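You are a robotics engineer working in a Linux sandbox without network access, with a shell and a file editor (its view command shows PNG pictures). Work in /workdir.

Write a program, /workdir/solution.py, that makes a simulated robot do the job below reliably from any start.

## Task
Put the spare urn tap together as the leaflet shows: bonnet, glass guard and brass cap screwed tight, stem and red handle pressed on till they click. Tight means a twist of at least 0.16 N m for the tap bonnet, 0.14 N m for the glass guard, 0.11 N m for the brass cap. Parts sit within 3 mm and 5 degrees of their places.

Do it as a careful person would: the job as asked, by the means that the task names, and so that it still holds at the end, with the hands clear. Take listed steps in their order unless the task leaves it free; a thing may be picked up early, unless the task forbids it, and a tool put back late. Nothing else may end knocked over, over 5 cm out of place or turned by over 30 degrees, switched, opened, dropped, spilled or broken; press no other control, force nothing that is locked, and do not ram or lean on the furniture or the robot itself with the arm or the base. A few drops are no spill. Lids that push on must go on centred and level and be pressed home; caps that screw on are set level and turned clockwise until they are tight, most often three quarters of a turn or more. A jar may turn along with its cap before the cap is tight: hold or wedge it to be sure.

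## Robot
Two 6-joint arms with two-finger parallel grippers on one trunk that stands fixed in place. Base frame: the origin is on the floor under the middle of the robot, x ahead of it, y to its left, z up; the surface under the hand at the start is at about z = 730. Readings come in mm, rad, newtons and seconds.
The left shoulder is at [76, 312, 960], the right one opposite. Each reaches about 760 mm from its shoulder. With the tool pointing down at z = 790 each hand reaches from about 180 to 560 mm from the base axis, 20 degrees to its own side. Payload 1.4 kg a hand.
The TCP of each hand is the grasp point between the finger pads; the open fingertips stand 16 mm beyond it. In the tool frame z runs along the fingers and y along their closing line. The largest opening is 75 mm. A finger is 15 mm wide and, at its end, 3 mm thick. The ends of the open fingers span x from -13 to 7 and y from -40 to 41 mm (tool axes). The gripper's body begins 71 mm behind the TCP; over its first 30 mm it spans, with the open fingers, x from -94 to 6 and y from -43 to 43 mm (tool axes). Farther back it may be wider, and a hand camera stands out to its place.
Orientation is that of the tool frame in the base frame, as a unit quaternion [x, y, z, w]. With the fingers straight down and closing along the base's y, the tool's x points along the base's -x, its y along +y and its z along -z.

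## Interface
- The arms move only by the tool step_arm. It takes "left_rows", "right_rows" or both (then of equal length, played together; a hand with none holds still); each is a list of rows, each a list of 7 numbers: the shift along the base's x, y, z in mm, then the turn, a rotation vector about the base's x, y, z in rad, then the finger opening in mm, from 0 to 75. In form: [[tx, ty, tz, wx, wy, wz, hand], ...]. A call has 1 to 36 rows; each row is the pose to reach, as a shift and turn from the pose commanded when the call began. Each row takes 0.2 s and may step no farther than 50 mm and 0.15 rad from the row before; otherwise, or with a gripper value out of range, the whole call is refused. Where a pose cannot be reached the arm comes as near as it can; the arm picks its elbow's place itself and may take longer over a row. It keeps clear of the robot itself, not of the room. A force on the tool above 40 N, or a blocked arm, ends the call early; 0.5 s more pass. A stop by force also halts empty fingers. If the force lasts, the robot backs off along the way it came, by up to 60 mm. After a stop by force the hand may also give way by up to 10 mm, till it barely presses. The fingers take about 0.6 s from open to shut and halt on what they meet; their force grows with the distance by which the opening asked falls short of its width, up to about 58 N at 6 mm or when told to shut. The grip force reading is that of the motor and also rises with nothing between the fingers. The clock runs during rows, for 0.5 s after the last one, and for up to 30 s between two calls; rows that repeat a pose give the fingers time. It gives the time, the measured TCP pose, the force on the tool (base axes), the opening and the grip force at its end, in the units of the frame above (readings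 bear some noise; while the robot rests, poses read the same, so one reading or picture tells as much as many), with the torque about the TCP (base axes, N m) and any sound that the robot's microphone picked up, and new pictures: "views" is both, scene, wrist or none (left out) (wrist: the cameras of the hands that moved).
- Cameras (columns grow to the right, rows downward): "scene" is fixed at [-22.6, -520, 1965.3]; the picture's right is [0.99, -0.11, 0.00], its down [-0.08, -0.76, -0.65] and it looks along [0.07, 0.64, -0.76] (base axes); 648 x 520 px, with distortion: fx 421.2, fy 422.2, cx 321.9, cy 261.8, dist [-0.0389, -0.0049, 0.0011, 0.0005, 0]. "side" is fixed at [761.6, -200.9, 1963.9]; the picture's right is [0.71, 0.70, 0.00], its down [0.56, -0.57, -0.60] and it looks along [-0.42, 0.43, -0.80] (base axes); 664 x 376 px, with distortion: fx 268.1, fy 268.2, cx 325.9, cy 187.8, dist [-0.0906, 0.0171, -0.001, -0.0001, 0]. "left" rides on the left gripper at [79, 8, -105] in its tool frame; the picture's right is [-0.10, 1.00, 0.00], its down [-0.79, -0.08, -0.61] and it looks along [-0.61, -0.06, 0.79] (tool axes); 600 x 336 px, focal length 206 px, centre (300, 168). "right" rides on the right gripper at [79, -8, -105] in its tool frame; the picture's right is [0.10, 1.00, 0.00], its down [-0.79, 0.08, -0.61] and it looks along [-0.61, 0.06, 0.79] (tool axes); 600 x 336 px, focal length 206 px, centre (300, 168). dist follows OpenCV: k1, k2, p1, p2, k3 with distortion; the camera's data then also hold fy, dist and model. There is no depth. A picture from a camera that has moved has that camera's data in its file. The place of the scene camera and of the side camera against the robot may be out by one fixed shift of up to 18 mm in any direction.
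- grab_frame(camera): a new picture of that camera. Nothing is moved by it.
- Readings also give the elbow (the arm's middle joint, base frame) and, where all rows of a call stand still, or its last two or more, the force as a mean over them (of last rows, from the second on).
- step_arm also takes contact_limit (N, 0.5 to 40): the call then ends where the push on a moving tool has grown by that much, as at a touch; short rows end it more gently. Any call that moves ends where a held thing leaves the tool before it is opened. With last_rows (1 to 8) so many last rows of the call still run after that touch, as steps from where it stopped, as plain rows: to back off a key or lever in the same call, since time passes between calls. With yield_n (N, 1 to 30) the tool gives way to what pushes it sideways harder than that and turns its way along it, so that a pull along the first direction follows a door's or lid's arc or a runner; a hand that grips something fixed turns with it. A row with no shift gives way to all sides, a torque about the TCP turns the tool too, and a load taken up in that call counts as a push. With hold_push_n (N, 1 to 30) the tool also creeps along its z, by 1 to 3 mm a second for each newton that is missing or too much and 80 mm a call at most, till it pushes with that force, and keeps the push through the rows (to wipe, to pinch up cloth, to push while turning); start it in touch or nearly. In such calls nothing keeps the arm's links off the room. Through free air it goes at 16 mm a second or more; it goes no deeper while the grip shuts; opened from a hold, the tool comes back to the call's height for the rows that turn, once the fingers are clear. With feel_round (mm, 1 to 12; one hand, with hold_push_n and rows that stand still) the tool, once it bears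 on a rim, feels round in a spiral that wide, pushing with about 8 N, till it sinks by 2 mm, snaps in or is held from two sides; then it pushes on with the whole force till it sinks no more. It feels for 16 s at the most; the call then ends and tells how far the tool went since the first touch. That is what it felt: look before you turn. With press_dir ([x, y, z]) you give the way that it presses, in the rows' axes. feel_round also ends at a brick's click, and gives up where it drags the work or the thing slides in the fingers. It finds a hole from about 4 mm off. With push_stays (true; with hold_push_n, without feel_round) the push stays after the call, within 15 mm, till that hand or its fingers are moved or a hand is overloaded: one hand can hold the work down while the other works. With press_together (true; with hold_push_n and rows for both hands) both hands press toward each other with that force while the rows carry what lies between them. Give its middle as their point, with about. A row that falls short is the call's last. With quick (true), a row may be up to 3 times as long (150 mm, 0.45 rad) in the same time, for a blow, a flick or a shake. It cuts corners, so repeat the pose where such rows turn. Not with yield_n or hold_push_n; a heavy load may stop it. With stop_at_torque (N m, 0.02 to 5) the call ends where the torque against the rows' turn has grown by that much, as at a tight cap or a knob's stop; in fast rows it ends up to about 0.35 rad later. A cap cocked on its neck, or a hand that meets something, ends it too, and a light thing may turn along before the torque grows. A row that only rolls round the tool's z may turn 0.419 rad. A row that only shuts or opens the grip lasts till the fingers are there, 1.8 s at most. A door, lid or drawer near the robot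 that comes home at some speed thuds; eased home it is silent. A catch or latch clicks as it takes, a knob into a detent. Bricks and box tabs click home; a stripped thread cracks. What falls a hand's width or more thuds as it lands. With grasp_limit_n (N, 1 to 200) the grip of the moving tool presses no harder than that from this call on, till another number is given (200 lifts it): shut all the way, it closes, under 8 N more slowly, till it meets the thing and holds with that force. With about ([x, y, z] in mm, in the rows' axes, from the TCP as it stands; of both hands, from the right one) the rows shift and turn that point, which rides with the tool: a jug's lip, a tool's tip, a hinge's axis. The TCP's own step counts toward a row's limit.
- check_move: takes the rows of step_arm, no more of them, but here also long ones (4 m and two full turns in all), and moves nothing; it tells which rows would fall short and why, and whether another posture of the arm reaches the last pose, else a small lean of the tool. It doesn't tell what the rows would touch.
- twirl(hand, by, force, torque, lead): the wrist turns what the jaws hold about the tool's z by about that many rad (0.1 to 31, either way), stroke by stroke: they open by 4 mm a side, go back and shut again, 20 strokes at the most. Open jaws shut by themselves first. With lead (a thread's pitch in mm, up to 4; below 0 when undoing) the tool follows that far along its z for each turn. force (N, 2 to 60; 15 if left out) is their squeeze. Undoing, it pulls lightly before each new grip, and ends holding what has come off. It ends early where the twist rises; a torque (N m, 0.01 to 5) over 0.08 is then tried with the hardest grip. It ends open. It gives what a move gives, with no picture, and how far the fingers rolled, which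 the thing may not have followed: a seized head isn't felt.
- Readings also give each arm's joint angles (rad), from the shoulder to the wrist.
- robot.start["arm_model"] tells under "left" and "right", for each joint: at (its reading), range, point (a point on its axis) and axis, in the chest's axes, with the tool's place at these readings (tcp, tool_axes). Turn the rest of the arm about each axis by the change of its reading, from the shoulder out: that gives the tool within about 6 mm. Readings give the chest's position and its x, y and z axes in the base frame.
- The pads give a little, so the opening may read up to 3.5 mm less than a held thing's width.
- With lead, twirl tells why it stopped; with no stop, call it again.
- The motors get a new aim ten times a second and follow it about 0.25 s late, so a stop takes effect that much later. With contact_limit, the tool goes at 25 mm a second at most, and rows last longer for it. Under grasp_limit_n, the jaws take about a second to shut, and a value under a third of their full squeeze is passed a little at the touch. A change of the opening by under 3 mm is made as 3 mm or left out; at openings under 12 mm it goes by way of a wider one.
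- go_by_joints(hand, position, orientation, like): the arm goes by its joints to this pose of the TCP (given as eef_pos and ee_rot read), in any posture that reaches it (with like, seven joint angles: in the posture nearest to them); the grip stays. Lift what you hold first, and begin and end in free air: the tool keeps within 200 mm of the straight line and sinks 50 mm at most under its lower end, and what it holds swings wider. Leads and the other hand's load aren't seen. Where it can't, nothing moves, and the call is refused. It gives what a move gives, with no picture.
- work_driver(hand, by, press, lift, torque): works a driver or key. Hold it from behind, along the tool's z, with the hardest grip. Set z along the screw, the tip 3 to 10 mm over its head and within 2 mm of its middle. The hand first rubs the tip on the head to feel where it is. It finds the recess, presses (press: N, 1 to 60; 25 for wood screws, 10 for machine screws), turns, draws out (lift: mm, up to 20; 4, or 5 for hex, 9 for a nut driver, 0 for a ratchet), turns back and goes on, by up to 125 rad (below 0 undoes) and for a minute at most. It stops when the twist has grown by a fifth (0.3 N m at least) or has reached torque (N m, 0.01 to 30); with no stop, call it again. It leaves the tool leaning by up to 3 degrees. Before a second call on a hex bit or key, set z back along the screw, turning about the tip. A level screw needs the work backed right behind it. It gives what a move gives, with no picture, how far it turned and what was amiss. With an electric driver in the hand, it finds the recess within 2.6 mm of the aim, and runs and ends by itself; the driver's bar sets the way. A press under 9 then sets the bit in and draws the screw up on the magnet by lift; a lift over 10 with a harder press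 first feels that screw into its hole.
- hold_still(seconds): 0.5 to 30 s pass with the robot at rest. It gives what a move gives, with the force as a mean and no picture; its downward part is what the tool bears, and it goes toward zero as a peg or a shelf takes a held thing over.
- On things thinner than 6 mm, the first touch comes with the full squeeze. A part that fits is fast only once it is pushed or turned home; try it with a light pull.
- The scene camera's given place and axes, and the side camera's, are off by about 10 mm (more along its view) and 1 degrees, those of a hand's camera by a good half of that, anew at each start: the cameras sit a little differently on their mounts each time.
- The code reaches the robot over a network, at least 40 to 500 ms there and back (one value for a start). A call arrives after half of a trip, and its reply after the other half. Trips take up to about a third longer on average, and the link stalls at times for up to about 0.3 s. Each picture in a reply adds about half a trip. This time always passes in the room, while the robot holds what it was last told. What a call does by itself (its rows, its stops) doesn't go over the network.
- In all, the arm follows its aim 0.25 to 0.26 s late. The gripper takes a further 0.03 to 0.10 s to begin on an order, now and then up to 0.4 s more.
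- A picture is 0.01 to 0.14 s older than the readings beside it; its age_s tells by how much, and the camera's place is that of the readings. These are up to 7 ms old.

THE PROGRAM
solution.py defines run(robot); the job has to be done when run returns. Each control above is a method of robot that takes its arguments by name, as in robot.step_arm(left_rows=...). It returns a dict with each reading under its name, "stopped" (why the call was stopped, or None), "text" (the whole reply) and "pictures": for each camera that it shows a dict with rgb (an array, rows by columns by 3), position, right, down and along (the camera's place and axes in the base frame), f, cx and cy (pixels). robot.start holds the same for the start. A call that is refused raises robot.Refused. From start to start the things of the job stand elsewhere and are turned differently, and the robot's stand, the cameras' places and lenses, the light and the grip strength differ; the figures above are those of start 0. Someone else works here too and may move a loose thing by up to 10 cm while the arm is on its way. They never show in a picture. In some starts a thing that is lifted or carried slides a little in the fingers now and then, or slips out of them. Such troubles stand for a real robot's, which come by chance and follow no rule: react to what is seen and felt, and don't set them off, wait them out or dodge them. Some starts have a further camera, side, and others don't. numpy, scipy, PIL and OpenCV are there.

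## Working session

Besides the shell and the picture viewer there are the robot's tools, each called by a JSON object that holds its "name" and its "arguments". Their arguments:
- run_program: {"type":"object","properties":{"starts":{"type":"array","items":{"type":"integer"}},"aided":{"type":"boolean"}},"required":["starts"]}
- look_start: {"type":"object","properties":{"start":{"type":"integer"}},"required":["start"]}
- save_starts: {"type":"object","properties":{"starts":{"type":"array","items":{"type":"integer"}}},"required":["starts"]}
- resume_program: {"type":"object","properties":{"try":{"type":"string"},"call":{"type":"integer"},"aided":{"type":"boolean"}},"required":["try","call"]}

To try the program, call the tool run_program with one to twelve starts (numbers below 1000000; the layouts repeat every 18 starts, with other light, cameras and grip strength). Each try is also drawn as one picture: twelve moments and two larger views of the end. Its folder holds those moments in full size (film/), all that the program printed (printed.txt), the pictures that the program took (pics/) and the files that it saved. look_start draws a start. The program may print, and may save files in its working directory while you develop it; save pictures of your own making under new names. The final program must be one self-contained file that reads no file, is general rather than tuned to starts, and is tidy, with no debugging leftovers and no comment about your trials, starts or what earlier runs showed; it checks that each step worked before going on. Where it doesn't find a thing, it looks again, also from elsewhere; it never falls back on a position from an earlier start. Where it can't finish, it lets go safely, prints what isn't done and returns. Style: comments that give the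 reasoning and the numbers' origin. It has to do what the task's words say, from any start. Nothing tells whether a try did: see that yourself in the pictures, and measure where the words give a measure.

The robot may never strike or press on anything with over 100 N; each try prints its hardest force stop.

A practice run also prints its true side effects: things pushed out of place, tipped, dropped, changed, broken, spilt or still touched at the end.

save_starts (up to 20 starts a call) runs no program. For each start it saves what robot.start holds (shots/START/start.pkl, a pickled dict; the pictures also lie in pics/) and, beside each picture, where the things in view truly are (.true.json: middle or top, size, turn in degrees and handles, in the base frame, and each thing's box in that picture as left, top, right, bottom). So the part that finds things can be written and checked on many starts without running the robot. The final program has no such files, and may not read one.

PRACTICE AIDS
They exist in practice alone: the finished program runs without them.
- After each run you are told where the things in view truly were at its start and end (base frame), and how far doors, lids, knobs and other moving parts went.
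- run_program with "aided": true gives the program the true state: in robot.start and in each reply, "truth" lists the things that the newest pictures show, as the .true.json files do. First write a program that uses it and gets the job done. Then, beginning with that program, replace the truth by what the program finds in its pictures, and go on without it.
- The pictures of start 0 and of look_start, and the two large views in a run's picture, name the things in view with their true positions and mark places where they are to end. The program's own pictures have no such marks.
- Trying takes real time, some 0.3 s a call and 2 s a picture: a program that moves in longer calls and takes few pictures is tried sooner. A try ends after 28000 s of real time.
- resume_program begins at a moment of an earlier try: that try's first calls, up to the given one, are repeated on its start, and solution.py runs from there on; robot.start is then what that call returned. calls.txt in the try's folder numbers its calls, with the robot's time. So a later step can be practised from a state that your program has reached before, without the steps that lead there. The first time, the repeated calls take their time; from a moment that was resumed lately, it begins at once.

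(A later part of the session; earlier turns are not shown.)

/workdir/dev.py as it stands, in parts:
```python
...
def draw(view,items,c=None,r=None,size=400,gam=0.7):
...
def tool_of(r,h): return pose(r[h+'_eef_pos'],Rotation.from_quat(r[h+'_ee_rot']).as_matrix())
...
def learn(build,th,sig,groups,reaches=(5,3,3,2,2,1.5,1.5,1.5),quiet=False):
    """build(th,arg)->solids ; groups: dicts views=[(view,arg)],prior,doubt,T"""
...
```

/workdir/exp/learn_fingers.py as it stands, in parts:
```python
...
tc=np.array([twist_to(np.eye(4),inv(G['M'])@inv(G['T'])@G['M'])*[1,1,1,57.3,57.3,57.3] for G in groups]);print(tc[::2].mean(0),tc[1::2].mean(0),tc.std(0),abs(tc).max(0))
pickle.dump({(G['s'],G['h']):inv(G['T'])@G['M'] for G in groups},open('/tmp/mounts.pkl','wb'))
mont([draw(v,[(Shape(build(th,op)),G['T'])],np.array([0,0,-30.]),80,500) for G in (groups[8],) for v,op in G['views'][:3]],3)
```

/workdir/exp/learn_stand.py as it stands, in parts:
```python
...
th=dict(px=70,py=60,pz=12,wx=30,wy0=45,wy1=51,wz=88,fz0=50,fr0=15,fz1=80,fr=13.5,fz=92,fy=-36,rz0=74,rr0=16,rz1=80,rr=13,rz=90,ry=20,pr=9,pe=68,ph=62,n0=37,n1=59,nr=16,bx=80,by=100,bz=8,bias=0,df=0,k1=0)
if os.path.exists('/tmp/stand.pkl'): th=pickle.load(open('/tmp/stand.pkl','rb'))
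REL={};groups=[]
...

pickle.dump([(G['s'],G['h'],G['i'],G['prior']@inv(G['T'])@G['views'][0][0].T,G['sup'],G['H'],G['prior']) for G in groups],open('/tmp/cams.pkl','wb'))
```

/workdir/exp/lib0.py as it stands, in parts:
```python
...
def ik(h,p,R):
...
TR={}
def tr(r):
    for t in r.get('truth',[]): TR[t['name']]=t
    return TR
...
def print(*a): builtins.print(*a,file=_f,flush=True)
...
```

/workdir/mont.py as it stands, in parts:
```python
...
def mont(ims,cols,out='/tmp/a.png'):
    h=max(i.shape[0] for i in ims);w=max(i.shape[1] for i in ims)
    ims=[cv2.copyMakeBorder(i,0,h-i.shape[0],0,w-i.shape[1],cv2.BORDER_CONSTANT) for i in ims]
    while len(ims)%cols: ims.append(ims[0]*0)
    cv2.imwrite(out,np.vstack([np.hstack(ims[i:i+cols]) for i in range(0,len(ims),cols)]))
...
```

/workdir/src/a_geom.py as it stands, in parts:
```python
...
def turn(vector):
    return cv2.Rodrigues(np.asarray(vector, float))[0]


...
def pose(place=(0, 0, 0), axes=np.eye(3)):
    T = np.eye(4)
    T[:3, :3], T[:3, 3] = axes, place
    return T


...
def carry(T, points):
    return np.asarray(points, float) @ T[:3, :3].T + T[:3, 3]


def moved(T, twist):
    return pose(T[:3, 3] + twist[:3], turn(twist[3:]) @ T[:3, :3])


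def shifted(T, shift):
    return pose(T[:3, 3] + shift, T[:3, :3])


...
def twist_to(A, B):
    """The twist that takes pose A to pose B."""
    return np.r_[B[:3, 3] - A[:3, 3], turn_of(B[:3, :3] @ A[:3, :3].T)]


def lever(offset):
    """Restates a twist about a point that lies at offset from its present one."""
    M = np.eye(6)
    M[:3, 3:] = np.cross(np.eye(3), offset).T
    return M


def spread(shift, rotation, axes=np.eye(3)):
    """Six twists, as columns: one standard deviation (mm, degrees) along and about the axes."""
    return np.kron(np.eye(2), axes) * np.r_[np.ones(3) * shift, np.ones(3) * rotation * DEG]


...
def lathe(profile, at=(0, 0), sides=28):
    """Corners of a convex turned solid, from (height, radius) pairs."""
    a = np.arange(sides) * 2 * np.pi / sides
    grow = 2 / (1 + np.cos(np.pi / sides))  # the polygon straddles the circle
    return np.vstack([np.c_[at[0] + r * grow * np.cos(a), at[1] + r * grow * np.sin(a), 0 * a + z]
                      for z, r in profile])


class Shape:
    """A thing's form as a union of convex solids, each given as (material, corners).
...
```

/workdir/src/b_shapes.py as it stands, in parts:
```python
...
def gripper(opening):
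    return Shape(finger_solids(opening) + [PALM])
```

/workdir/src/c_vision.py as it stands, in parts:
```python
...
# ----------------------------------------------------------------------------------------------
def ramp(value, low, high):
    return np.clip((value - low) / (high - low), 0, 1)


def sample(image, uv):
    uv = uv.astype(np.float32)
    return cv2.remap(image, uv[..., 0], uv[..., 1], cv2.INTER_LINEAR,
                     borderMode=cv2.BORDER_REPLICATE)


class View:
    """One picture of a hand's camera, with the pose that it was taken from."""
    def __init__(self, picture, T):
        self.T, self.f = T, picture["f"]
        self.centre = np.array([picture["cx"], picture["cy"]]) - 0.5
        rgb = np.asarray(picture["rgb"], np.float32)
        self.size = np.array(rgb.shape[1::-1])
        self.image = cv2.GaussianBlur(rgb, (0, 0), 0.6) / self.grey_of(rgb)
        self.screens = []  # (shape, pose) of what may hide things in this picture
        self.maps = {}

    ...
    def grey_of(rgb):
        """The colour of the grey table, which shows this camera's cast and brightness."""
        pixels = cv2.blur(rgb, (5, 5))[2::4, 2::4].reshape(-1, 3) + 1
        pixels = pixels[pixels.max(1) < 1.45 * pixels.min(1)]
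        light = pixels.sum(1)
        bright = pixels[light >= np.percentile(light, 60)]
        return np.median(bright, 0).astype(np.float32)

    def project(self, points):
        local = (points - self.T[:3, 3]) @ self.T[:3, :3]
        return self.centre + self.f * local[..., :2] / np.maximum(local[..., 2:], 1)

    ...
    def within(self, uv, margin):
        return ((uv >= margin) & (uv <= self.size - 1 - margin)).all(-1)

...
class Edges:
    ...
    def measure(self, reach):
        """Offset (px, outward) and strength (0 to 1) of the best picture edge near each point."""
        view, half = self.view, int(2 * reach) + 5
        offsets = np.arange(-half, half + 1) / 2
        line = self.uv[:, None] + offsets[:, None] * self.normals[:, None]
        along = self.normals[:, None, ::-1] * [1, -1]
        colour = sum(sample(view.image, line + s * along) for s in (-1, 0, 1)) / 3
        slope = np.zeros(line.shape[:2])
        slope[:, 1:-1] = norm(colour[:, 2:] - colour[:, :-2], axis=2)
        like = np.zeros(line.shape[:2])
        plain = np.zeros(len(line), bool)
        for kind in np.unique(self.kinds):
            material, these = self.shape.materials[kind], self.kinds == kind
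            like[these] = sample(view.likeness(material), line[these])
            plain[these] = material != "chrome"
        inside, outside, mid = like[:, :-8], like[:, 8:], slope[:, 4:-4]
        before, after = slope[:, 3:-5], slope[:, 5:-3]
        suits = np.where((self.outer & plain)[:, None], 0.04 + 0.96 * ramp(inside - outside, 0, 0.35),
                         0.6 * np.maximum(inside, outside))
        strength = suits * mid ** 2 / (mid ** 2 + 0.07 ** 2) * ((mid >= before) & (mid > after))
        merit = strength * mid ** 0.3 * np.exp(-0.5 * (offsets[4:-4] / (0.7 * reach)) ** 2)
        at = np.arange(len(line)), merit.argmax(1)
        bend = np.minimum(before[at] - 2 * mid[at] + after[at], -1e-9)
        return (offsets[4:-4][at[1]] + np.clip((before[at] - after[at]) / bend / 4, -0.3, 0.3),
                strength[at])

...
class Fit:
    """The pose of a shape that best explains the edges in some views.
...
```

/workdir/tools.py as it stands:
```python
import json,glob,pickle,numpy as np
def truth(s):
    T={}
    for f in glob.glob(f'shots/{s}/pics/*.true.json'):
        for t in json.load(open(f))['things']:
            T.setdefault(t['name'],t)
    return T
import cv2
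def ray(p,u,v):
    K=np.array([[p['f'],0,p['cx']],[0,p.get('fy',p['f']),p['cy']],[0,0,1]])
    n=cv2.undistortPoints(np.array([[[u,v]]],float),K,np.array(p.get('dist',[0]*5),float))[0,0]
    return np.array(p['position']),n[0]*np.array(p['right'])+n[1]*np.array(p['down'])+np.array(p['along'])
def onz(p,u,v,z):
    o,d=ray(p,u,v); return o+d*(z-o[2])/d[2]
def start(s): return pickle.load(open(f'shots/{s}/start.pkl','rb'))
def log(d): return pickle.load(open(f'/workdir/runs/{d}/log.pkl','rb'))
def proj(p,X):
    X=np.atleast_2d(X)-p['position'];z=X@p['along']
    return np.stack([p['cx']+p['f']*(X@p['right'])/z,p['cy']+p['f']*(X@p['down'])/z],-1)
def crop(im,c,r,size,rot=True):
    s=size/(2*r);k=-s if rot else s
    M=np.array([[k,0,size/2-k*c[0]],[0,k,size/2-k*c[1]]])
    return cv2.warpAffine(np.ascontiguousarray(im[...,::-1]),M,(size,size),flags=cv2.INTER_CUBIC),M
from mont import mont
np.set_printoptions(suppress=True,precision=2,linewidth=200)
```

```bash
cd /workdir; mkdir -p cal; cp /tmp/*.pkl cal/; sed -i "s#/tmp/mounts.pkl#/workdir/cal/mounts.pkl#; s#/tmp/stand.pkl#/workdir/cal/stand.pkl#g; s#/tmp/cams.pkl#/workdir/cal/cams.pkl#" exp/learn_*.py
cat > /tmp/k.py <<'E'
exec(open('/workdir/dev.py').read())
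os.chdir('/tmp');sys.path.insert(0,'/workdir/exp');import lib0
MO=pickle.load(open('/workdir/cal/mounts.pkl','rb'));C=pickle.load(open('/workdir/cal/cams.pkl','rb'))
LG={s:log(f'003_start{s}') for s in (0,2,4,7,9,13)}
for s,h,i,Tc,sup,H,S in C:
    if sup<0.58 or s in (9,): continue
    r=LG[s][i]['r'];Tt=shifted(Tc,S[:3,1]*1)@inv(MO[s,h]);Tr=tool_of(r,h)
    q=lib0.ik(h,Tr[:3,3],Tr[:3,:3]);q2=lib0.ik(h,Tt[:3,3],Tt[:3,:3])
    if q2 is None: continue
    print(s,h[0],'q',np.degrees(q).round(0).astype(int),'dq',np.degrees(q2-q).round(1),'tw',(twist_to(Tr,Tt)*[1,1,1,57.3,57.3,57.3]).round(1))
E
python3 /tmp/k.py
```

```text
0 l q [-28  54  46  68 -13  54] dq [-1.6 -3.8  7.6 -6.3  3.2 -0.7] tw [-2.4 -4.7 -1.6  1.4 -3.5 -0.3]
0 l q [-38  39  81  38  21 -67] dq [-1.6 -1.2  2.4 -2.9  2.8 -0.7] tw [-2.8 -5.9  2.   0.5 -3.   0.1]
0 l q [-43  26 106  14  25 -41] dq [-1.6 -0.9  1.6 -2.3  2.7 -0.8] tw [-2.9 -4.6  4.1 -0.  -2.7  0.6]
0 l q [-33  45  62  55   1   6] dq [-1.6 -2.4  4.6 -4.5  3.  -0.6] tw [-2.1 -4.9  0.   0.9 -3.4 -0.1]
0 l q [-33  41  69  51   2  -1] dq [-1.7 -2.1  3.9 -4.   2.9 -0.6] tw [-2.6 -5.6  0.   0.8 -3.2 -0.1]
0 l q [-36  52  53  61  13 -38] dq [-1.5 -2.3  4.9 -4.5  2.7 -0.6] tw [-2.4 -5.3 -1.7  0.7 -3.1 -0.2]
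0 r q [ 43  46  70  42 -25  42] dq [-0.4  1.6 -1.9  2.   0.8 -2.1] tw [-0.5 -3.9 -6.8 -1.8  2.   1.7]
0 r q [ 30  45  65  50  14 -53] dq [-0.8  0.6  0.4  0.3  1.2 -2.3] tw [ 0.2 -4.8 -6.6  0.1  0.8  1.7]
0 r q [ 40  51  59  50 -18  33] dq [-0.4  1.2 -1.   1.3  0.6 -2. ] tw [-1.1 -4.8 -6.3 -1.4  1.6  1.6]
0 r q [34 52 52 58  1 -2] dq [-0.5  0.8 -0.2  0.8  0.7 -2.2] tw [-0.8 -5.4 -6.  -0.7  1.1  1.8]
0 r q [ 47  52  53  60 -28  42] dq [-0.6  1.9 -2.3  2.1  0.8 -2.2] tw [ 0.5 -5.5 -6.8 -1.8  2.2  1.5]
0 r q [ 30  53  53  56  12 -20] dq [-0.6  0.6  0.3  0.4  1.  -2.2] tw [-0.7 -5.1 -6.7 -0.1  0.9  1.8]
2 l q [-34  55  48  58  -9  17] dq [ 0.3  1.7 -1.6  2.9  1.2  1.1] tw [-2.6 10.  -8.4  2.7  1.5 -0.4]
2 l q [-31  46  69  39 -14   5] dq [ 0.3  2.3 -3.2  4.5  1.   1.1] tw [-1.8  8.7 -7.7  2.8  2.1 -0.3]
2 l q [-46  35  88  26  20 -16] dq [ 0.8  1.6 -1.4  2.8  0.3  1.9] tw [ 1.1 11.4 -8.8  3.4  1.7 -0.6]
2 l q [-30  56  49  59 -22  53] dq [ 0.4  3.1 -4.7  5.3  0.9  1.2] tw [-2.3  9.6 -8.   2.7  2.3 -0.4]
2 l q [-47  55  49  60  26 -42] dq [ 0.6  2.3 -2.8  3.5  1.1  1.5] tw [ 0.9 12.  -7.2  3.6  1.5 -0.5]
2 l q [-48  44  73  38  28 -29] dq [ 0.8  1.6 -1.4  2.5  0.9  1.7] tw [ 2.5 12.8 -7.9  3.6  1.4 -0.2]
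2 r q [ 33  52  49  71 -12  76] dq [ 0.1  0.8 -0.1  0.5 -0.8  1.4] tw [-0.9 -1.6 -6.1 -1.   0.4 -1.3]
2 r q [ 39  22 108  17 -17  12] dq [ 0.2  0.2  1.6 -1.6 -1.2  1.1] tw [-2.  -3.1 -6.9 -0.2 -0.4 -1.4]
2 r q [ 29  32  86  38   3 -16] dq [-0.1 -0.1  0.9 -0.1 -0.6  1.2] tw [-3.4 -3.3 -4.  -0.4  0.7 -1.3]
2 r q [ 17  43  74  51  34 -88] dq [-0.3  0.7 -0.5  0.9 -0.4  1.1] tw [-1.9 -4.2 -4.4 -0.7  1.6 -1.3]
4 l q [-39  53  54  44   9 -20] dq [ 1.   5.3 -7.4  7.4  0.5  2.4] tw [  1.6  15.5 -17.3   4.7   3.5  -0.9]
4 l q [-34  42  81  18  -4   3] dq [ 0.9  4.  -5.1  6.6  0.6  2.4] tw [  2.1  12.9 -18.2   4.5   3.3  -0.7]
4 l q [-25  58  50  49 -31  58] dq [  0.6   6.4 -10.5   9.8   1.2   2. ] tw [ -0.9  11.6 -15.5   3.6   3.5  -0.6]
4 l q [-36  36  92  10  -1  14] dq [ 0.9  3.7 -4.1  5.7  0.6  2.3] tw [  2.9  12.2 -19.    4.6   3.   -0.5]
4 l q [-35  41  79  24  -3   9] dq [ 0.8  4.  -4.9  6.2  0.9  2.3] tw [  1.9  12.8 -17.3   4.6   3.1  -0.6]
4 r q [  8  51  61  57  40 -78] dq [ 0.1  1.4 -1.8  1.7 -0.3 -1.6] tw [ 0.6 -0.3 -4.1 -0.5  0.1  1.2]
4 r q [ 29  31  98  16 -14  35] dq [-0.2  0.1  1.8 -2.2 -0.  -2.4] tw [-1.4 -4.2 -7.3 -1.3 -0.4  1.7]
4 r q [ 39  40  80  39 -35  67] dq [-0.3  0.9 -0.7  0.7  0.5 -2. ] tw [-0.6 -2.4 -5.3 -1.3  1.5  1.4]
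4 r q [ 34  56  50  63 -28  74] dq [-0.2  1.5 -1.6  1.3  0.2 -1.7] tw [-1.1 -3.1 -5.9 -1.2  1.6  1.3]
4 r q [ 23  47  63  49   7 -30] dq [ 0.   1.  -0.9  1.1 -0.3 -1.7] tw [-0.4 -1.8 -4.7 -1.1  0.6  1.5]
4 r q [ 24  57  44  64   9 -51] dq [-0.2  1.7 -2.1  1.8 -0.2 -1.7] tw [ 0.7 -3.3 -5.  -1.   0.7  1.4]
7 l q [-37  52  52  60  22 -51] dq [-0.4 -2.6  5.5 -4.3 -0.2 -1.4] tw [-3.7 -3.1 -2.5 -1.6 -1.2  0.8]
7 l q [-17  31  98  18 -23   7] dq [ 0.2 -1.9  3.4 -3.5 -0.5 -1. ] tw [-3.5  0.4  2.6 -1.3 -1.3  0.6]
7 l q [-19  32  95  19 -24  40] dq [ 0.3 -1.7  3.1 -3.1 -0.6 -0.7] tw [-2.9  1.7  2.1 -1.3 -1.1  0.5]
7 l q [-28  34  87  27  -2  10] dq [ 0.  -1.8  3.3 -3.2 -0.4 -1. ] tw [-2.7 -0.7  1.4 -1.6 -1.1  0.6]
7 l q [-36  48  65  44  22 -27] dq [-0.2 -2.2  4.4 -3.8 -0.2 -1.3] tw [-3.4 -1.8 -1.1 -1.7 -1.2  0.8]
7 l q [-22  44  65  52 -16  61] dq [ 0.  -2.6  4.8 -4.1 -0.6 -1. ] tw [-3.1 -0.9  0.5 -1.4 -1.2  0.7]
7 r q [35 51 54 51 -3 15] dq [-0.5  6.1 -9.5  8.4 -2.6 -1.6] tw [  3.3 -13.5 -12.1  -5.4   2.5   0.1]
7 r q [ 32  53  50  55   8 -29] dq [ -0.4   7.4 -12.2  10.2  -2.6  -1.7] tw [  2.9 -13.  -11.   -5.3   2.8   0.3]
7 r q [26 36 92 15 20 -5] dq [-0.5  4.3 -6.2  7.2 -2.3 -1.5] tw [  5.5 -10.2 -15.5  -4.5   3.2  -0.6]
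7 r q [ 39  55  49  55 -16  55] dq [ -0.6   6.4 -10.2   8.4  -2.1  -1.7] tw [  3.6 -13.3 -12.4  -5.2   2.4   0.3]
7 r q [36 50 57 48 -4  0] dq [ -0.4   6.4 -10.    8.9  -2.6  -1.7] tw [  3.9 -12.5 -11.1  -5.7   2.6   0.2]
13 l q [-27  46  61  65 -15  49] dq [-1.2  1.4 -1.6  1.7  4.2 -1. ] tw [-0.8  3.3 -4.   4.3 -0.4  0.4]
13 l q [-31  42  71  52  -8  27] dq [-1.1  1.4 -1.7  1.8  4.4 -1.1] tw [ 0.   3.3 -3.1  4.2 -0.8  1. ]
13 l q [-24  32  89  38 -21  45] dq [-1.3  1.4 -1.8  2.   4.6 -1.1] tw [-0.1  2.7 -5.1  4.4  0.   1.2]
13 l q [-28  25 104  20 -13  33] dq [-1.3  1.3 -1.3  1.7  4.6 -1.1] tw [ 0.   2.6 -5.2  3.9 -0.1  1.9]
13 l q [-30  20 109  18  -6  14] dq [-1.1  1.3 -1.2  1.4  4.3 -0.9] tw [ 0.9  3.3 -5.5  3.6 -0.2  1.8]
13 l q [-35  17 119   4   4  13] dq [-1.2  1.4 -1.3  1.6  4.1 -0.8] tw [ 0.4  2.7 -4.4  3.2 -0.3  1.9]
13 r q [ 34  41  71  50  14 -48] dq [ 0.1 -0.1  1.  -0.7 -0.3 -1.5] tw [-0.3 -0.9 -3.8 -0.5 -0.5  1.4]
13 r q [ 33  36  83  36  16 -42] dq [ 0.1  0.   0.7 -0.4 -0.3 -1.7] tw [-0.2 -1.6 -3.5 -0.7 -0.6  1.4]
13 r q [39 55 47 65 -7 48] dq [-0.1 -0.3  1.6 -1.   0.1 -1.6] tw [-1.2 -3.  -5.1 -0.5  0.2  1.5]
13 r q [ 45  35  90  25 -15   6] dq [-0.1  0.   0.7 -0.3 -0.1 -1.4] tw [-0.3 -3.8 -3.3 -1.1 -0.   1. ]
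13 r q [ 23  52  56  65  35 -95] dq [-0.2 -0.1  0.8 -0.7 -0.5 -1.3] tw [ 1.6 -2.2 -3.2 -0.3 -0.9  0.8]
13 r q [37 51 54 59  5 -4] dq [-0.1  0.1  0.9 -0.4 -0.3 -1.6] tw [ 0.3 -3.5 -4.5 -0.8 -0.2  1.4]
```

```bash
cd /workdir; cat >> src/b_shapes.py <<'E'


def along_y(corners, height):
    return corners[:, [0, 2, 1]] + height * Z


# The stand's origin is on the table under the middle of its plate; its wall is toward +y.
TAP_NECK = np.array([0, -34.9, 85.7])
GLASS_NECK = np.array([0, 19.2, 89.8])
STAND = Shape([
    ("green", box((-69.8, 69.8), (-60.7, 60.7), (0.2, 12.7))),
    ("green", box((-29.4, 29.4), (45.6, 52.6), (12, 77))),
    ("brass", along_y(lathe([(38.2, 13.5), (60, 13.5)], sides=16), 55.7)),
    ("chrome", along_y(lathe([(-35, 8.7), (67.1, 8.7)], sides=16), 55.7)),
    ("chrome", lathe([(47.7, 13.6), (74.4, 13.6)], TAP_NECK)),
    ("chrome", lathe([(73, 12.7), (85.6, 12.7)], TAP_NECK)),
    ("chrome", lathe([(69.4, 15.2), (79.4, 15.2)], GLASS_NECK)),
    ("chrome", lathe([(78, 11.4), (89.7, 11.4)], GLASS_NECK))])
BOARD_TOP = 8.0
BOARD = Shape([("blue", box((-99.8, 99.8), (-79.8, 79.8), (0.2, BOARD_TOP - 0.2)))])
E
cat > src/d_kinematics.py <<'E'
# ----------------------------------------------------------------------------------------------
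# Kinematics. The numbers are those of robot.start["arm_model"], with the joints counted about
# +z, +y, +y, +y, +z and +x of the arm stretched out ahead.
# ----------------------------------------------------------------------------------------------
UPPER_ARM, FOREARM = np.array([0, 0, 264.0]), np.array([245.0, 0, 60])
SHOULDER_OUT, WRIST_LINK, WRIST_TO_TCP = 20.0, 74.0, np.array([44, 0, 166.25])
TOOL_AT_REST = np.array([[0, 0, 1.0], [0, 1, 0], [-1, 0, 0]])
JOINT_LOW = np.array([-2.5, -1.53, 0.03, -1.535, -1.535, -2.059])
JOINT_HIGH = np.array([2.5, 2.059, 3.05, 1.535, 1.535, 2.059])


class Chain:
    def __init__(self, base):
        self.base = base

    def forward(self, q):
        """The tool's pose, and a point on and the direction of each joint's axis."""
        links = (SHOULDER_OUT * X, UPPER_ARM, FOREARM, WRIST_LINK * X, 0 * X, 0 * X)
        R, p, points, axes = np.eye(3), self.base, [], []
        for value, axis, link in zip(q - [0, 0, np.pi / 2, 0, 0, 0], (Z, Y, Y, Y, Z, X), links):
            points.append(p)
            axes.append(R @ axis)
            R = R @ turn(value * axis)
            p = p + R @ link
        R = R @ TOOL_AT_REST
        return pose(p + R @ WRIST_TO_TCP, R), np.array(points), np.array(axes)

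    def solve(self, T):
        """Joint angles for one tool pose or a stack of them; NaN where it is out of reach."""
        wrist = T[..., :3, 3] - T[..., :3, :3] @ WRIST_TO_TCP - self.base
        swivel = np.arctan2(wrist[..., 1], wrist[..., 0])
        c, s = np.cos(swivel)[..., None], np.sin(swivel)[..., None]
        R = T[..., :3, :3] @ TOOL_AT_REST.T
        out, side, up = c * R[..., 0, :] + s * R[..., 1, :], c * R[..., 1, :] - s * R[..., 0, :], \
            R[..., 2, :]
        pitch = np.arctan2(-up[..., 0], out[..., 0])
        yaw, roll = np.arcsin(np.clip(side[..., 0], -1, 1)), np.arctan2(-side[..., 2], side[..., 1])
        r = np.hypot(wrist[..., 0], wrist[..., 1]) - SHOULDER_OUT - WRIST_LINK * np.cos(pitch)
        z = wrist[..., 2] + WRIST_LINK * np.sin(pitch)
        a, b = norm(UPPER_ARM), norm(FOREARM)
        cosine = (r * r + z * z - a * a - b * b) / (2 * a * b)
        bend = np.arccos(np.where(abs(cosine) < 1, cosine, np.nan))
        shoulder = np.arctan2(r, z) - np.arctan2(b * np.sin(bend), a + b * np.cos(bend))
        elbow = bend + np.arctan2(FOREARM[2], FOREARM[0])
        return np.stack([swivel, shoulder, elbow, pitch - shoulder - elbow + np.pi / 2, yaw, roll],
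                        -1)

    @staticmethod
    def room(q):
        """The least angle left to a joint's end, or to an elbow too straight to steer by."""
        low = np.maximum(JOINT_LOW, [-9, -9, 0.55, -9, -1.3, -9])
        high = np.minimum(JOINT_HIGH, [9, 9, 2.8, 9, 1.3, 9])
        return np.nan_to_num(np.minimum(q - low, high - q).min(-1), nan=-1.0)

    def error_twists(self, q):
        """The ways in which the true tool may be off its reading, as columns of twists."""
        T, points, axes = self.forward(q)
        tcp = T[:3, 3]
        joints = np.c_[np.cross(axes, tcp - points), axes].T
        weight_at = points[4] + 50 * T[:3, 2]
        load = (np.cross(weight_at - points, -Z) * axes).sum(1) / [1, 400, 400, 100, 100, 100]
        return np.c_[joints * DEG, (joints * load * DEG)[:, 1:5], spread(1, 1, T[:3, :3]),
                     lever(tcp - self.base) @ spread(1, 1), spread(1, 1)[:, 3:],
                     joints * np.sin(q) * DEG, joints * np.cos(q) * DEG]
E
cat > exp/cams_all.py <<'E'
exec(open('/workdir/dev.py').read())
MO=pickle.load(open('/workdir/cal/mounts.pkl','rb'));C=pickle.load(open('/workdir/cal/cams.pkl','rb'))
def tpose(t,off=0,dy=0): return pose([*t['centre'][:2],730],turn(Z*(t['yaw']+dy)*DEG))@pose([0,off,0])
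out={}
for s in (0,2,4,7,9,13):
    L=log(f'003_start{s}');TR={t['name']:t for e in L[::-1] for t in e['r']['truth']}
    F=[(STAND,tpose(TR['tap service stand'],-3))]+[(BOARD,tpose(TR[n+' tap parts board'],0,90)) for n in ('first','second')]
    allsh=Shape([(m,carry(inv(F[0][1])@T,c)) for sh,T in F for m,c in sh.solids]);S=F[0][1];obs=[]
    for h in ('left','right'):
        tws=[twist_to(tool_of(L[i]['r'],h),Tc@inv(MO[s,h])) for s_,h_,i,Tc,sup,H,_ in C if (s_,h_)==(s,h) and sup>0.55]
        tw=np.median(tws,0) if tws else np.zeros(6)
        for i,r in [(-1,start(s))]+[(i,e['r']) for i,e in enumerate(L) if e['h']==h and e['r']['pictures']]:
            Tt=moved(tool_of(r,h),tw);v=View(r['pictures'][h],Tt@MO[s,h]);v.screens=[(gripper(r[h+'_opening']),Tt)]
            dbt=lever(S[:3,3]-Tt[:3,3])@spread(5,1.5);rng=np.random.default_rng(0)
            f=max((Fit(allsh,[v],S,dbt,start=moved(S,dbt@rng.normal(size=6)*0.7*(k>0)),reaches=(14,10,7,5,3,2,2),most=500) for k in range(3)),key=lambda f:f.support)
            D=S@inv(f.T);Tt=D@Tt;v.T=Tt@MO[s,h];v.screens=[(v.screens[0][0],Tt)]+F;ms=[]
            for k,(sh,T) in enumerate(F):
                g=Fit(sh,[v],T,spread(1.5,0.5),reaches=(3,2,1.5,1.5))
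                if g.support>0.5 and g.seen>0.3: ms.append((k,g.information,g.pull+g.information@twist_to(T,g.T)))
            if ms: obs.append(dict(h=h,i=i,Tr=tool_of(r,h),Tt=Tt,ms=ms))
    out[s]=(F,obs);print(s,len(obs))
pickle.dump({s:([T for _,T in F],o) for s,(F,o) in out.items()},open('/workdir/cal/obs.pkl','wb'))
E
cat > exp/errmodel.py <<'E'
exec(open('/workdir/dev.py').read())
from scipy.optimize import minimize
O=pickle.load(open('/workdir/cal/obs.pkl','rb'));CH={'left':Chain(np.array([60,300,960.])),'right':Chain(np.array([60,-300,960.]))}
names=['q0','q1','q2','q3','q4','q5','g1','g2','g3','g4','toolt','toolr','basexy','basez','baser','wrot','sin012','sin345','eps_t','eps_r','eps_q012','eps_q345','fit_t','fit_r']
idx=[0,1,2,3,4,5,6,7,8,9]+[10]*3+[11]*3+[12,12,13]+[14]*3+[15]*3+([16]*3+[17]*3)*2
n=len(idx);D=[]
for s,(F,obs) in O.items():
    rows=[];ys=[];Rs=[];own=[];Bs=[];Ls=[]
    for j,o in enumerate(obs):
        q=CH[o['h']].solve(o['Tr']);B=CH[o['h']].error_twists(q);tw=twist_to(o['Tr'],o['Tt']);Bs.append(B[:,:6])
        for k,H,g in o['ms']:
            Lv=lever(F[k][:3,3]-o['Tt'][:3,3]);Hi=np.linalg.inv(H+np.diag([1e-4]*3+[1e-1]*3));z=Hi@g
            A=np.zeros((6,2*n+9));a=0 if o['h']=='left' else n
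            A[:,a:a+n]=Lv@B;A[:,2*n+3*k:2*n+3*k+3]=-np.eye(6)[:,[0,1,5]]
            rows.append(A);ys.append(Lv@tw-z);Rs.append(Hi);own.append(j);Ls.append(Lv)
    D.append((np.vstack(rows),np.concatenate(ys),Rs,np.array(own),Bs,Ls))
from scipy.linalg import block_diag,cho_factor,cho_solve
def nll(l,show=False):
    sg=np.exp(l);P=np.r_[sg[idx],sg[idx],[0.5,0.5,0.4*DEG]*3]**2;tot=0
    for A,y,Rs,own,Bs,Ls in D:
        C=(A*P)@A.T+block_diag(*[R+np.diag([sg[22]**2]*3+[(sg[23]*DEG)**2]*3) for R in Rs])
        for j,B in enumerate(Bs):
            ii=np.flatnonzero(own==j);Lv=np.vstack([Ls[i] for i in ii]);G=Lv@np.c_[spread(sg[18],sg[19]),B*sg[[20]*3+[21]*3]]
            sl=slice(ii[0]*6,ii[-1]*6+6);C[sl,sl]+=G@G.T
        c=cho_factor(C);al=cho_solve(c,y);tot+=0.5*y@al+np.log(np.diag(c[0])).sum()
        if show:
            x=P*(A.T@al)
            for a in (0,n): print(x[a:a+25].round(1))
    return tot
r=minimize(nll,np.log([1]*16+[.3]*2+[.3,.1,.05,.1,.3,.2]),method='L-BFGS-B',bounds=[(-5,3)]*24,options=dict(maxiter=30))
print(r.fun,dict(zip(names,np.exp(r.x).round(2).tolist())));nll(r.x,True)
E
export OMP_NUM_THREADS=1; time python3 exp/cams_all.py; time python3 exp/errmodel.py
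```

```text
0 34
2 33
4 29
7 31
9 25
13 36
-3818.3629760549566 {'q0': 0.72, 'q1': 0.05, 'q2': 1.05, 'q3': 2.66, 'q4': 1.57, 'q5': 1.28, 'g1': 1.01, 'g2': 0.03, 'g3': 0.28, 'g4': 1.4, 'toolt': 1.21, 'toolr': 0.09, 'basexy': 6.91, 'basez': 0.73, 'baser': 0.57, 'wrot': 0.25, 'sin012': 0.5, 'sin345': 0.01, 'eps_t': 0.82, 'eps_r': 0.07, 'eps_q012': 0.03, 'eps_q345': 0.01, 'fit_t': 1.32, 'fit_r': 0.1}
[ -0.1  -0.   -0.1  -2.    2.3   0.4   0.3   0.    0.2   1.8   0.6  -0.1  -0.6  -0.1   0.    0.  -11.5  -1.8   0.2   0.2  -0.4  -0.1  -0.2  -0.    0.4]
[-0.2  0.  -0.8  1.5  1.4 -2.2  1.2 -0.   0.2 -0.4  1.2 -0.3 -1.4  0.  -0.1 -0.  -0.6 -0.8  0.4 -0.2 -0.3 -0.1  0.  -0.1 -0. ]
[ 1.5  0.  -2.9  3.3  0.5  0.6  1.2  0.   0.3 -1.  -1.5  1.2  1.3  0.1 -0.  -0.   0.1  6.7 -0.   0.1 -0.4  0.9  0.5  0.3  0.2]
[-0.1  0.  -0.4  1.1  0.   1.6  1.5 -0.  -0.2  0.2  1.9 -0.5 -0.9 -0.1 -0.1  0.  -0.7 -4.1  0.4 -0.2 -1.4 -0.1  0.1 -0.1 -0.1]
[-0.  -0.   0.7  4.4 -0.1  1.3  0.8  0.   0.3  1.1  1.3 -0.8 -0.4  0.1 -0.   0.  17.7 -0.3 -0.2  0.3 -0.9 -0.   0.1 -0.2  0. ]
[-0.2  0.   0.3  0.8  0.2 -1.4  0.8 -0.   0.   1.2  1.3 -0.  -0.9 -0.  -0.  -0.   2.4 -0.1  0.1  0.1 -0.8 -0.1 -0.1  0.1 -0.1]
[ 0.4 -0.  -0.1 -1.7 -1.  -0.5  0.6  0.   0.2 -0.1  1.8  0.5 -1.4  0.  -0.1 -0.  -8.8  1.6  0.   0.1 -0.4  0.2 -0.1 -0.1 -0. ]
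[ 0.1  0.   0.2  4.3 -2.  -0.7  0.9  0.   0.3  1.5  0.5  0.3 -0.9  0.   0.  -0.  16.5  2.8 -0.   0.  -1.   0.   0.1 -0.1 -0.1]
[-0.  -0.  -0.8  4.6  0.2  0.5  0.8  0.   0.1  1.6  0.2  0.4 -0.5 -0.  -0.   0.  14.4  2.9  0.  -0.  -0.3 -0.   0.2 -0.   0.2]
[-0.5 -0.  -0.1  0.3  1.4 -1.7  1.   0.   0.2  1.8 -0.2 -0.9 -0.4 -0.   0.  -0.  -3.4 -0.3  0.2  0.  -0.7 -0.3  0.2 -0.   0.1]
[-0.6  0.   0.   1.5  3.9 -0.9  0.7  0.   0.1  2.1  0.9  0.  -0.5 -0.   0.  -0.   3.7 -2.4  0.1 -0.  -0.8 -0.4 -0.1 -0.   0.1]
[-0.3 -0.   0.1  0.1  0.2 -1.7  0.6  0.   0.2  1.3  0.8 -0.2 -0.7  0.1  0.  -0.  -1.4 -0.3  0.2 -0.1 -0.6 -0.2  0.2  0.  -0.1]
real	0m24.140s
user	0m23.439s
sys	0m0.409s

real	0m22.692s
user	0m20.732s
sys	0m1.856s
```

```bash
cd /workdir; export OMP_NUM_THREADS=1; cat > exp/learn_board.py <<'E'
exec(open('/workdir/dev.py').read())
MO=pickle.load(open('/workdir/cal/mounts.pkl','rb'));O=pickle.load(open('/workdir/cal/obs.pkl','rb'))
def build(t,arg): return [('blue',box((-t['bx'],t['bx']),(-t['by'],t['by']),(0,t['bz'])))]
groups=[]
for s,(F,obs) in O.items():
    L=log(f'003_start{s}')
    for o in obs:
        if o['i']<0: continue
        r=L[o['i']]['r'];h=o['h'];v=View(r['pictures'][h],o['Tt']@MO[s,h]);v.screens=[(gripper(r[h+'_opening']),o['Tt']),(STAND,F[0])]
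        for k,_,_ in o['ms']:
            if k: groups.append(dict(views=[(v,0)],prior=F[k],doubt=spread(2,0.5),T=F[k],creases=True))
learn(build,dict(bx=100,by=80,bz=8,bias=0,df=0,k1=0),{'*':1,'k1':0.02},groups,reaches=(3,3,2,2,1.5,1.5,1.5))
learn(build,dict(bx=100,by=80,bz=8,bias=0,df=0,k1=0),{'*':1,'k1':0,'df':0,'bx':0,'by':0},groups,reaches=(3,3,2,2,1.5,1.5,1.5))
E
python3 exp/learn_board.py
python3 - <<'E'
s=open('/workdir/src/d_kinematics.py').read()
a=s.index('        return np.c_[joints * DEG,')
s=s[:a]+'''        plain = joints * DEG
        if not hasattr(self,'ref'):
            T0,p0,a0=self.forward(self.solve(pose(self.base+[400,0,-130],np.diag([-1.,1,-1]))));self.ref=np.c_[np.cross(a0,T0[:3,3]-p0),0*a0].T*DEG
        return np.c_[plain, plain-self.ref, (plain * load)[:, 1:5], (plain*np.tanh(load*10))[:,3:5],spread(1, 1, T[:3, :3]),
                     lever(tcp - self.base) @ spread(1, 1), plain * np.sin(q), plain * np.cos(q)]
'''
open('/workdir/src/d_kinematics.py','w').write(s)
s=open('/workdir/exp/errmodel.py').read()
a=s.index('names=');b=s.index('n=len(idx)')
s=s[:a]+'''lab=['q012']*3+['q345']*3+['r0','r12','r12','r3','r4','r5','g1','g2','g3','g4','b3','b4']+['toolt']*3+['toolr']*3+['basexy']*2+['basez']+['baser']*3+(['sin012']*3+['sin345']*3)*2
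names=['eps_t','eps_r','eps_q012','eps_q345','fit_t','fit_r']+sorted(set(lab));idx=[names.index(l) for l in lab]
'''+s[b:]
s=s.replace('sg[22]','sg[4]').replace('sg[23]','sg[5]').replace('sg[18],sg[19]','sg[0],sg[1]').replace('[20]*3+[21]*3','[2]*3+[3]*3').replace('np.log([1]*16+[.3]*2+[.3,.1,.05,.1,.3,.2])','np.log([.3,.1,.05,.1,.3,.2]+[.7]*(len(names)-6))').replace(']*24',']*len(names)').replace('x[a:a+25].round(1)',"' '.join(f'{v:4.1f}' for v in x[a:a+30])")
open('/workdir/exp/errmodel.py','w').write(s)
E
python3 exp/errmodel.py
```

```text
bx=100.78(0.07) by=80.71(0.06) bz=6.92(0.04) bias=-0.65(0.02) df=0.47(0.12) k1=-0.00(0.00) sup [0.5  0.66 0.78 0.87]
bz=6.54(0.04) bias=-0.39(0.02) sup [0.5  0.66 0.78 0.88]
-3897.351105272051 {'eps_t': 0.57, 'eps_r': 0.06, 'eps_q012': 0.04, 'eps_q345': 0.01, 'fit_t': 1.33, 'fit_r': 0.1, 'b3': 1.07, 'b4': 0.18, 'baser': 0.67, 'basexy': 0.35, 'basez': 0.98, 'g1': 0.84, 'g2': 0.07, 'g3': 0.22, 'g4': 0.9, 'q012': 0.07, 'q345': 1.03, 'r0': 0.03, 'r12': 0.31, 'r3': 2.39, 'r4': 0.72, 'r5': 0.82, 'sin012': 0.43, 'sin345': 0.01, 'toolr': 0.07, 'toolt': 1.18}
-0.0 -0.0 -0.0  0.6  1.6  0.1 -0.0 -0.0 -0.1 -2.8  0.6 -0.0  0.5  0.0  0.2  0.4 -0.1  0.2  0.6 -0.0 -0.6 -0.1  0.0  0.0 -0.0  0.0  0.1  0.1 -0.5 -0.1
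-0.0  0.0 -0.0  1.0  0.8 -1.4  0.0  0.4 -0.2 -0.0  0.6 -0.8  0.8 -0.0  0.2 -0.3 -0.2 -0.1  1.2 -0.3 -1.5  0.0 -0.0 -0.0 -0.0 -0.0  0.6 -0.2 -0.4 -0.4
 0.0  0.0 -0.0 -1.0  1.7  0.7 -0.0 -0.2 -0.4  2.2 -0.6 -0.1  0.5 -0.0 -0.1 -0.6  3.0  0.1 -0.2  0.7  0.8  0.0  0.0  0.0  0.0  0.1 -0.7 -0.3 -0.4  2.1
-0.0  0.0 -0.0  0.9 -0.9  0.7  0.0  0.4 -0.1 -0.3  1.0  1.0  1.3 -0.0  0.1  0.2 -0.4 -0.0  2.0 -0.6 -0.8 -0.0 -0.1  0.0 -0.0 -0.1  0.3 -0.2 -1.5 -0.2
 0.0 -0.0  0.0 -0.4 -0.1  0.8  0.0 -0.3  0.1  4.2  0.0  0.5  0.7  0.0  0.1  0.3  1.4  0.2  1.5 -0.8 -0.4  0.0 -0.0  0.0  0.0 -0.0 -0.4  0.4 -1.1  0.0
-0.0  0.0  0.0  0.4  0.2 -0.8 -0.0  0.2  0.1  0.3 -0.0 -0.6  0.7  0.0  0.1  0.7  0.0  0.1  1.3 -0.0 -0.8 -0.0 -0.0 -0.0 -0.0  0.0 -0.0  0.1 -0.7 -0.3
 0.0 -0.0 -0.0  0.2 -0.5 -0.3  0.0 -0.2 -0.1 -2.0 -0.5 -0.3  0.7  0.0  0.1 -0.2  0.0  0.0  1.9  0.5 -1.4  0.0 -0.1 -0.0 -0.0  0.0 -0.0  0.0 -0.5  0.6
 0.0  0.0  0.0 -0.1 -1.1 -0.3 -0.0  0.1  0.1  3.9 -0.9 -0.3  0.8  0.0  0.1  0.8  0.9  0.1  0.8  0.3 -0.9  0.0  0.0 -0.0  0.0  0.0 -0.1  0.1 -1.2  0.1
 0.0 -0.0 -0.0  0.4  0.5  0.4 -0.0 -0.0 -0.1  4.0 -0.1  0.1  0.4 -0.0  0.1  0.7  0.5  0.2  0.4  0.6 -0.7 -0.0  0.0  0.0  0.0  0.0  0.1  0.1 -0.4  0.1
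-0.0 -0.0 -0.0  0.9  0.9 -1.1 -0.0  0.0  0.0 -0.7  0.6 -0.6  1.0  0.0  0.2  0.7 -0.1  0.2  0.0 -1.0 -0.4 -0.0  0.0 -0.0 -0.0 -0.0  0.3  0.1 -0.7 -0.7
-0.0  0.0  0.0  0.7  2.8 -0.5 -0.0  0.1  0.0  0.8  1.1 -0.4  0.7  0.0  0.0  0.8  0.0  0.2  1.0 -0.1 -0.7 -0.0 -0.0 -0.0 -0.0  0.0  0.1 -0.1 -0.8 -0.8
-0.0  0.0  0.0  0.4 -0.1 -1.1  0.0  0.1  0.1 -0.5  0.4 -0.5  0.7  0.0  0.1  1.1 -0.0  0.0  1.1 -0.2 -0.6  0.0  0.1 -0.0 -0.0 -0.0  0.2  0.0 -0.6 -0.5
```

```bash
cd /workdir; export OMP_NUM_THREADS=1
python3 - <<'E'
s=open('/workdir/src/c_vision.py').read()
s=s.replace('''        slope = np.zeros(line.shape[:2])
        slope[:, 1:-1] = norm(colour[:, 2:] - colour[:, :-2], axis=2)
''','''        slope = norm(colour[:, 2:] - colour[:, :-2], axis=2)[:, 3:-3]
        light = sum(sample(view.linear, line + s * along) for s in (-1, 0, 1))
        steep = norm(light[:, 2:] - light[:, :-2], axis=2)
''').replace('''        inside, outside, mid = like[:, :-8], like[:, 8:], slope[:, 4:-4]
        before, after = slope[:, 3:-5], slope[:, 5:-3]
''','''        inside, outside = like[:, :-8], like[:, 8:]
        before, mid, after = steep[:, 2:-4], steep[:, 3:-3], steep[:, 4:-2]
''').replace("mid ** 2 / (mid ** 2 + 0.07 ** 2)","slope ** 2 / (slope ** 2 + 0.07 ** 2)").replace("mid ** 0.3","slope ** 0.3")
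s=s.replace('''        self.image = cv2.GaussianBlur(rgb, (0, 0), 0.6) / self.grey_of(rgb)
''','''        rgb = rgb / self.grey_of(rgb)
        self.image = cv2.GaussianBlur(rgb, (0, 0), 0.6)
        # Lenses blur the light itself, so edges are placed without bias only with gamma undone.
        self.linear = cv2.GaussianBlur(rgb ** GAMMA, (0, 0), 0.6)
''').replace("def ramp(","GAMMA = 2.2\n\n\ndef ramp(")
open('/workdir/src/c_vision.py','w').write(s)
E
for g in 2.2 0.5; do sed -i "s/^GAMMA = .*/GAMMA = $g/" src/c_vision.py; python3 exp/learn_board.py; done
```

```text
bx=100.59(0.07) by=80.50(0.06) bz=7.23(0.05) bias=-0.48(0.02) df=0.50(0.12) k1=-0.00(0.00) sup [0.49 0.61 0.76 0.86]
bz=6.94(0.04) bias=-0.28(0.02) sup [0.5  0.62 0.76 0.87]
bx=100.85(0.07) by=80.74(0.06) bz=6.67(0.04) bias=-0.71(0.02) df=0.48(0.12) k1=-0.00(0.00) sup [0.5  0.67 0.78 0.89]
bz=6.29(0.04) bias=-0.45(0.02) sup [0.5  0.68 0.79 0.88]
```

```bash
cd /workdir; export OMP_NUM_THREADS=1; python3 - <<'E'
s=open('/workdir/src/c_vision.py').read()
s=s.replace('''        slope = norm(colour[:, 2:] - colour[:, :-2], axis=2)[:, 3:-3]
        light = sum(sample(view.linear, line + s * along) for s in (-1, 0, 1))
        steep = norm(light[:, 2:] - light[:, :-2], axis=2)
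''','''        steep = norm(colour[:, 2:] - colour[:, :-2], axis=2)
''').replace("slope ** 2 / (slope ** 2 + 0.07 ** 2)","mid ** 2 / (mid ** 2 + 0.07 ** 2)").replace("slope ** 0.3","mid ** 0.3")
s=s.replace('''        rgb = rgb / self.grey_of(rgb)
        self.image = cv2.GaussianBlur(rgb, (0, 0), 0.6)
        # Lenses blur the light itself, so edges are placed without bias only with gamma undone.
        self.linear = cv2.GaussianBlur(rgb ** GAMMA, (0, 0), 0.6)
''','''        self.image = cv2.GaussianBlur(rgb, (0, 0), 0.6) / self.grey_of(rgb)
''').replace("GAMMA = 0.5\n\n\n","")
open('/workdir/src/c_vision.py','w').write(s)
E
cat > exp/learn_parts.py <<'E'
exec(open('/workdir/dev.py').read())
MO=pickle.load(open('/workdir/cal/mounts.pkl','rb'));O=pickle.load(open('/workdir/cal/obs.pkl','rb'))
def rounded(x,y,z0,z1,r):
    return np.vstack([box((-x,x),(-y+r,y-r),(z0+r,z1-r)),box((-x+r,x-r),(-y,y),(z0+r,z1-r)),box((-x+r,x-r),(-y+r,y-r),(z0,z1))])
P={
'silicone seat':(lambda t,a:[('white',lathe([(-t['h'],t['r0']),(t['z1'],t['r']),(t['h'],t['r'])]))],dict(h=14,r0=7.5,z1=-9,r=10.5)),
'tap stem':(lambda t,a:[('black',lathe([(-t['h'],t['r0']),(t['z0']+1,t['r0'])])),('black',lathe([(t['z0'],t['rc']),(t['z1'],t['rc'])])),('black',lathe([(t['z1']-1,t['r']),(t['h'],t['r'])]))],dict(h=28.5,r0=3.7,r=3.7,rc=8,z0=-14,z1=-11)),
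'tap spring':(lambda t,a:[('chrome',lathe([(-t['h'],t['r']),(t['h'],t['r'])]))],dict(h=8,r=7)),
'tap bonnet':(lambda t,a:[('black',lathe([(-t['h'],t['r']),(t['z0'],t['r']),(t['z1'],t['r1'])])),('black',lathe([(t['z1']-1,t['r2']),(t['z3'],t['r3']),(t['h'],t['r4'])]))],dict(h=20,r=17.5,z0=1,z1=5,r1=13,r2=12,z3=18,r3=11,r4=9.5)),
'red tap handle':(lambda t,a:[('red',lathe([(-t['h'],t['r']),(t['z0'],t['r'])])),('red',rounded(t['x'],t['y'],t['z1'],t['h'],1.5))],dict(h=28,r=8,z0=-11,z1=-12,x=9,y=6)),
'rubber bush':(lambda t,a:[('orange',lathe([(-t['h'],t['r0']),(t['h'],t['r'])]))],dict(h=7,r=10,r0=10)),
'sight glass tube':(lambda t,a:[('glass',lathe([(t['z0'],t['r']),(t['h'],t['r'])]))],dict(h=45,r=6.5,z0=-25)),
'glass guard':(lambda t,a:[('chrome',lathe([(-t['h'],t['r0']),(t['z0'],t['r0']),(t['z1'],t['r'])])),('chrome',lathe([(t['z1']-1,t['r']),(t['z2'],t['r'])])),('chrome',lathe([(t['z2']-1,t['r2']),(t['h'],t['r2'])]))],dict(h=48.5,r0=15.5,z0=-35,z1=-32,r=13,z2=38,r2=11.5)),
'brass cap':(lambda t,a:[('brass',lathe([(-t['h'],t['r']),(t['z1'],t['r']),(t['h'],t['r1'])]))],dict(h=8,r=15.5,z1=6.5,r1=14.5))}
VS={}
for s,(F,obs) in O.items():
    L=log(f'003_start{s}');VS[s]=[]
    for o in obs:
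        if o['i']<0: continue
        r=L[o['i']]['r'];h=o['h'];v=View(r['pictures'][h],o['Tt']@MO[s,h]);v.screens=[(gripper(r[h+'_opening']),o['Tt']),(STAND,F[0])];v.tr={t['name']:t for t in r['truth']};v.tag=L[o['i']]['tag'];VS[s].append(v)
ims=[]
for n,(build,th) in P.items():
    groups=[];sh=Shape(build(th,0))
    for s in VS:
        vs=[v for v in VS[s] if n in v.tr and v.within(v.project(np.array(v.tr[n]['centre'])),25) and norm(v.T[:3,3]-v.tr[n]['centre'])<260]
        if not vs: continue
        vs.sort(key=lambda v:norm(v.T[:3,3]-v.tr[n]['centre']));t=vs[0].tr[n];vs=[v for v in vs if v.tr[n]['centre']==t['centre']][:5]
        best=None
        for a in (np.arange(0,360,20) if t['tilt']>0 else [0]):
            R=turn(Z*a*DEG)@turn(X*t['tilt']*DEG);T=pose(t['centre'],R);db=spread(1.5,[10,10,10] if t['tilt'] else 1)
            if t['tilt'] and n!='red tap handle': db=spread(1.5,[10,10,0.1],R)
            f=Fit(sh,vs[:3],T,db,reaches=(7,5,3,2),most=120)
            if best is None or f.support>best[0].support: best=f,db
        for v in vs:
            f=Fit(sh,[v],best[0].T,spread(1.2,1),reaches=(3,2,2))
            if f.support>0.4 and f.seen>0.5: groups.append(dict(views=[(v,0)],prior=best[0].T,doubt=spread(1.2,1),T=f.T,s=s))
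    print(n,len(groups),end=' ');learn(build,th,{'*':1.5,'h':0.3},groups,reaches=(3,3,3,2,2,2,1.5,1.5))
    sh=Shape(build(th,0));groups.sort(key=lambda G:norm(G['views'][0][0].T[:3,3]-G['T'][:3,3]))
    ims+=[draw(G['views'][0][0],[(sh,G['T'])],G['T'][:3,3],sh.radius*1.15,260) for G in groups[:2]]
mont(ims,6)
E
time python3 exp/learn_parts.py
```

```text
silicone seat 12 h=14.04(0.09) r0=5.76(0.33) z1=-9.60(0.17) r=10.40(0.04) sup [0.51 0.67 0.75 0.91]
tap stem 11 h=28.58(0.13) r0=3.76(0.05) r=3.80(0.04) rc=7.83(0.08) z0=-10.85(0.17) z1=-9.47(0.25) sup [0.46 0.48 0.57 0.84]
tap spring 0 Traceback (most recent call last):
  File "/workdir/exp/learn_parts.py", line 37, in <module>
    print(n,len(groups),end=' ');learn(build,th,{'*':1.5,'h':0.3},groups,reaches=(3,3,3,2,2,2,1.5,1.5))
                                 ~~~~~^^^^^^^^^^^^^^^^^^^^^^^^^^^^^^^^^^^^^^^^^^^^^^^^^^^^^^^^^^^^^^^^^
  File "<string>", line 51, in learn
    return _quantile_unchecked(
        a, q, axis, out, overwrite_input, method, keepdims, weights)
    return _ureduce(a,
                    func=_quantile_ureduce_func,
    ...<5 lines>...
                    overwrite_input=overwrite_input,
                    method=method)
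    r = func(a, **kwargs)
    result = _quantile(arr,
                       quantiles=q,
    ...<2 lines>...
                       out=out,
                       weights=wgt)
    slices_having_nans = np.isnan(arr[-1, ...])
                                  ~~~^^^^^^^^^
IndexError: index -1 is out of bounds for axis 0 with size 0

real	0m6.021s
user	0m5.429s
sys	0m0.557s
```

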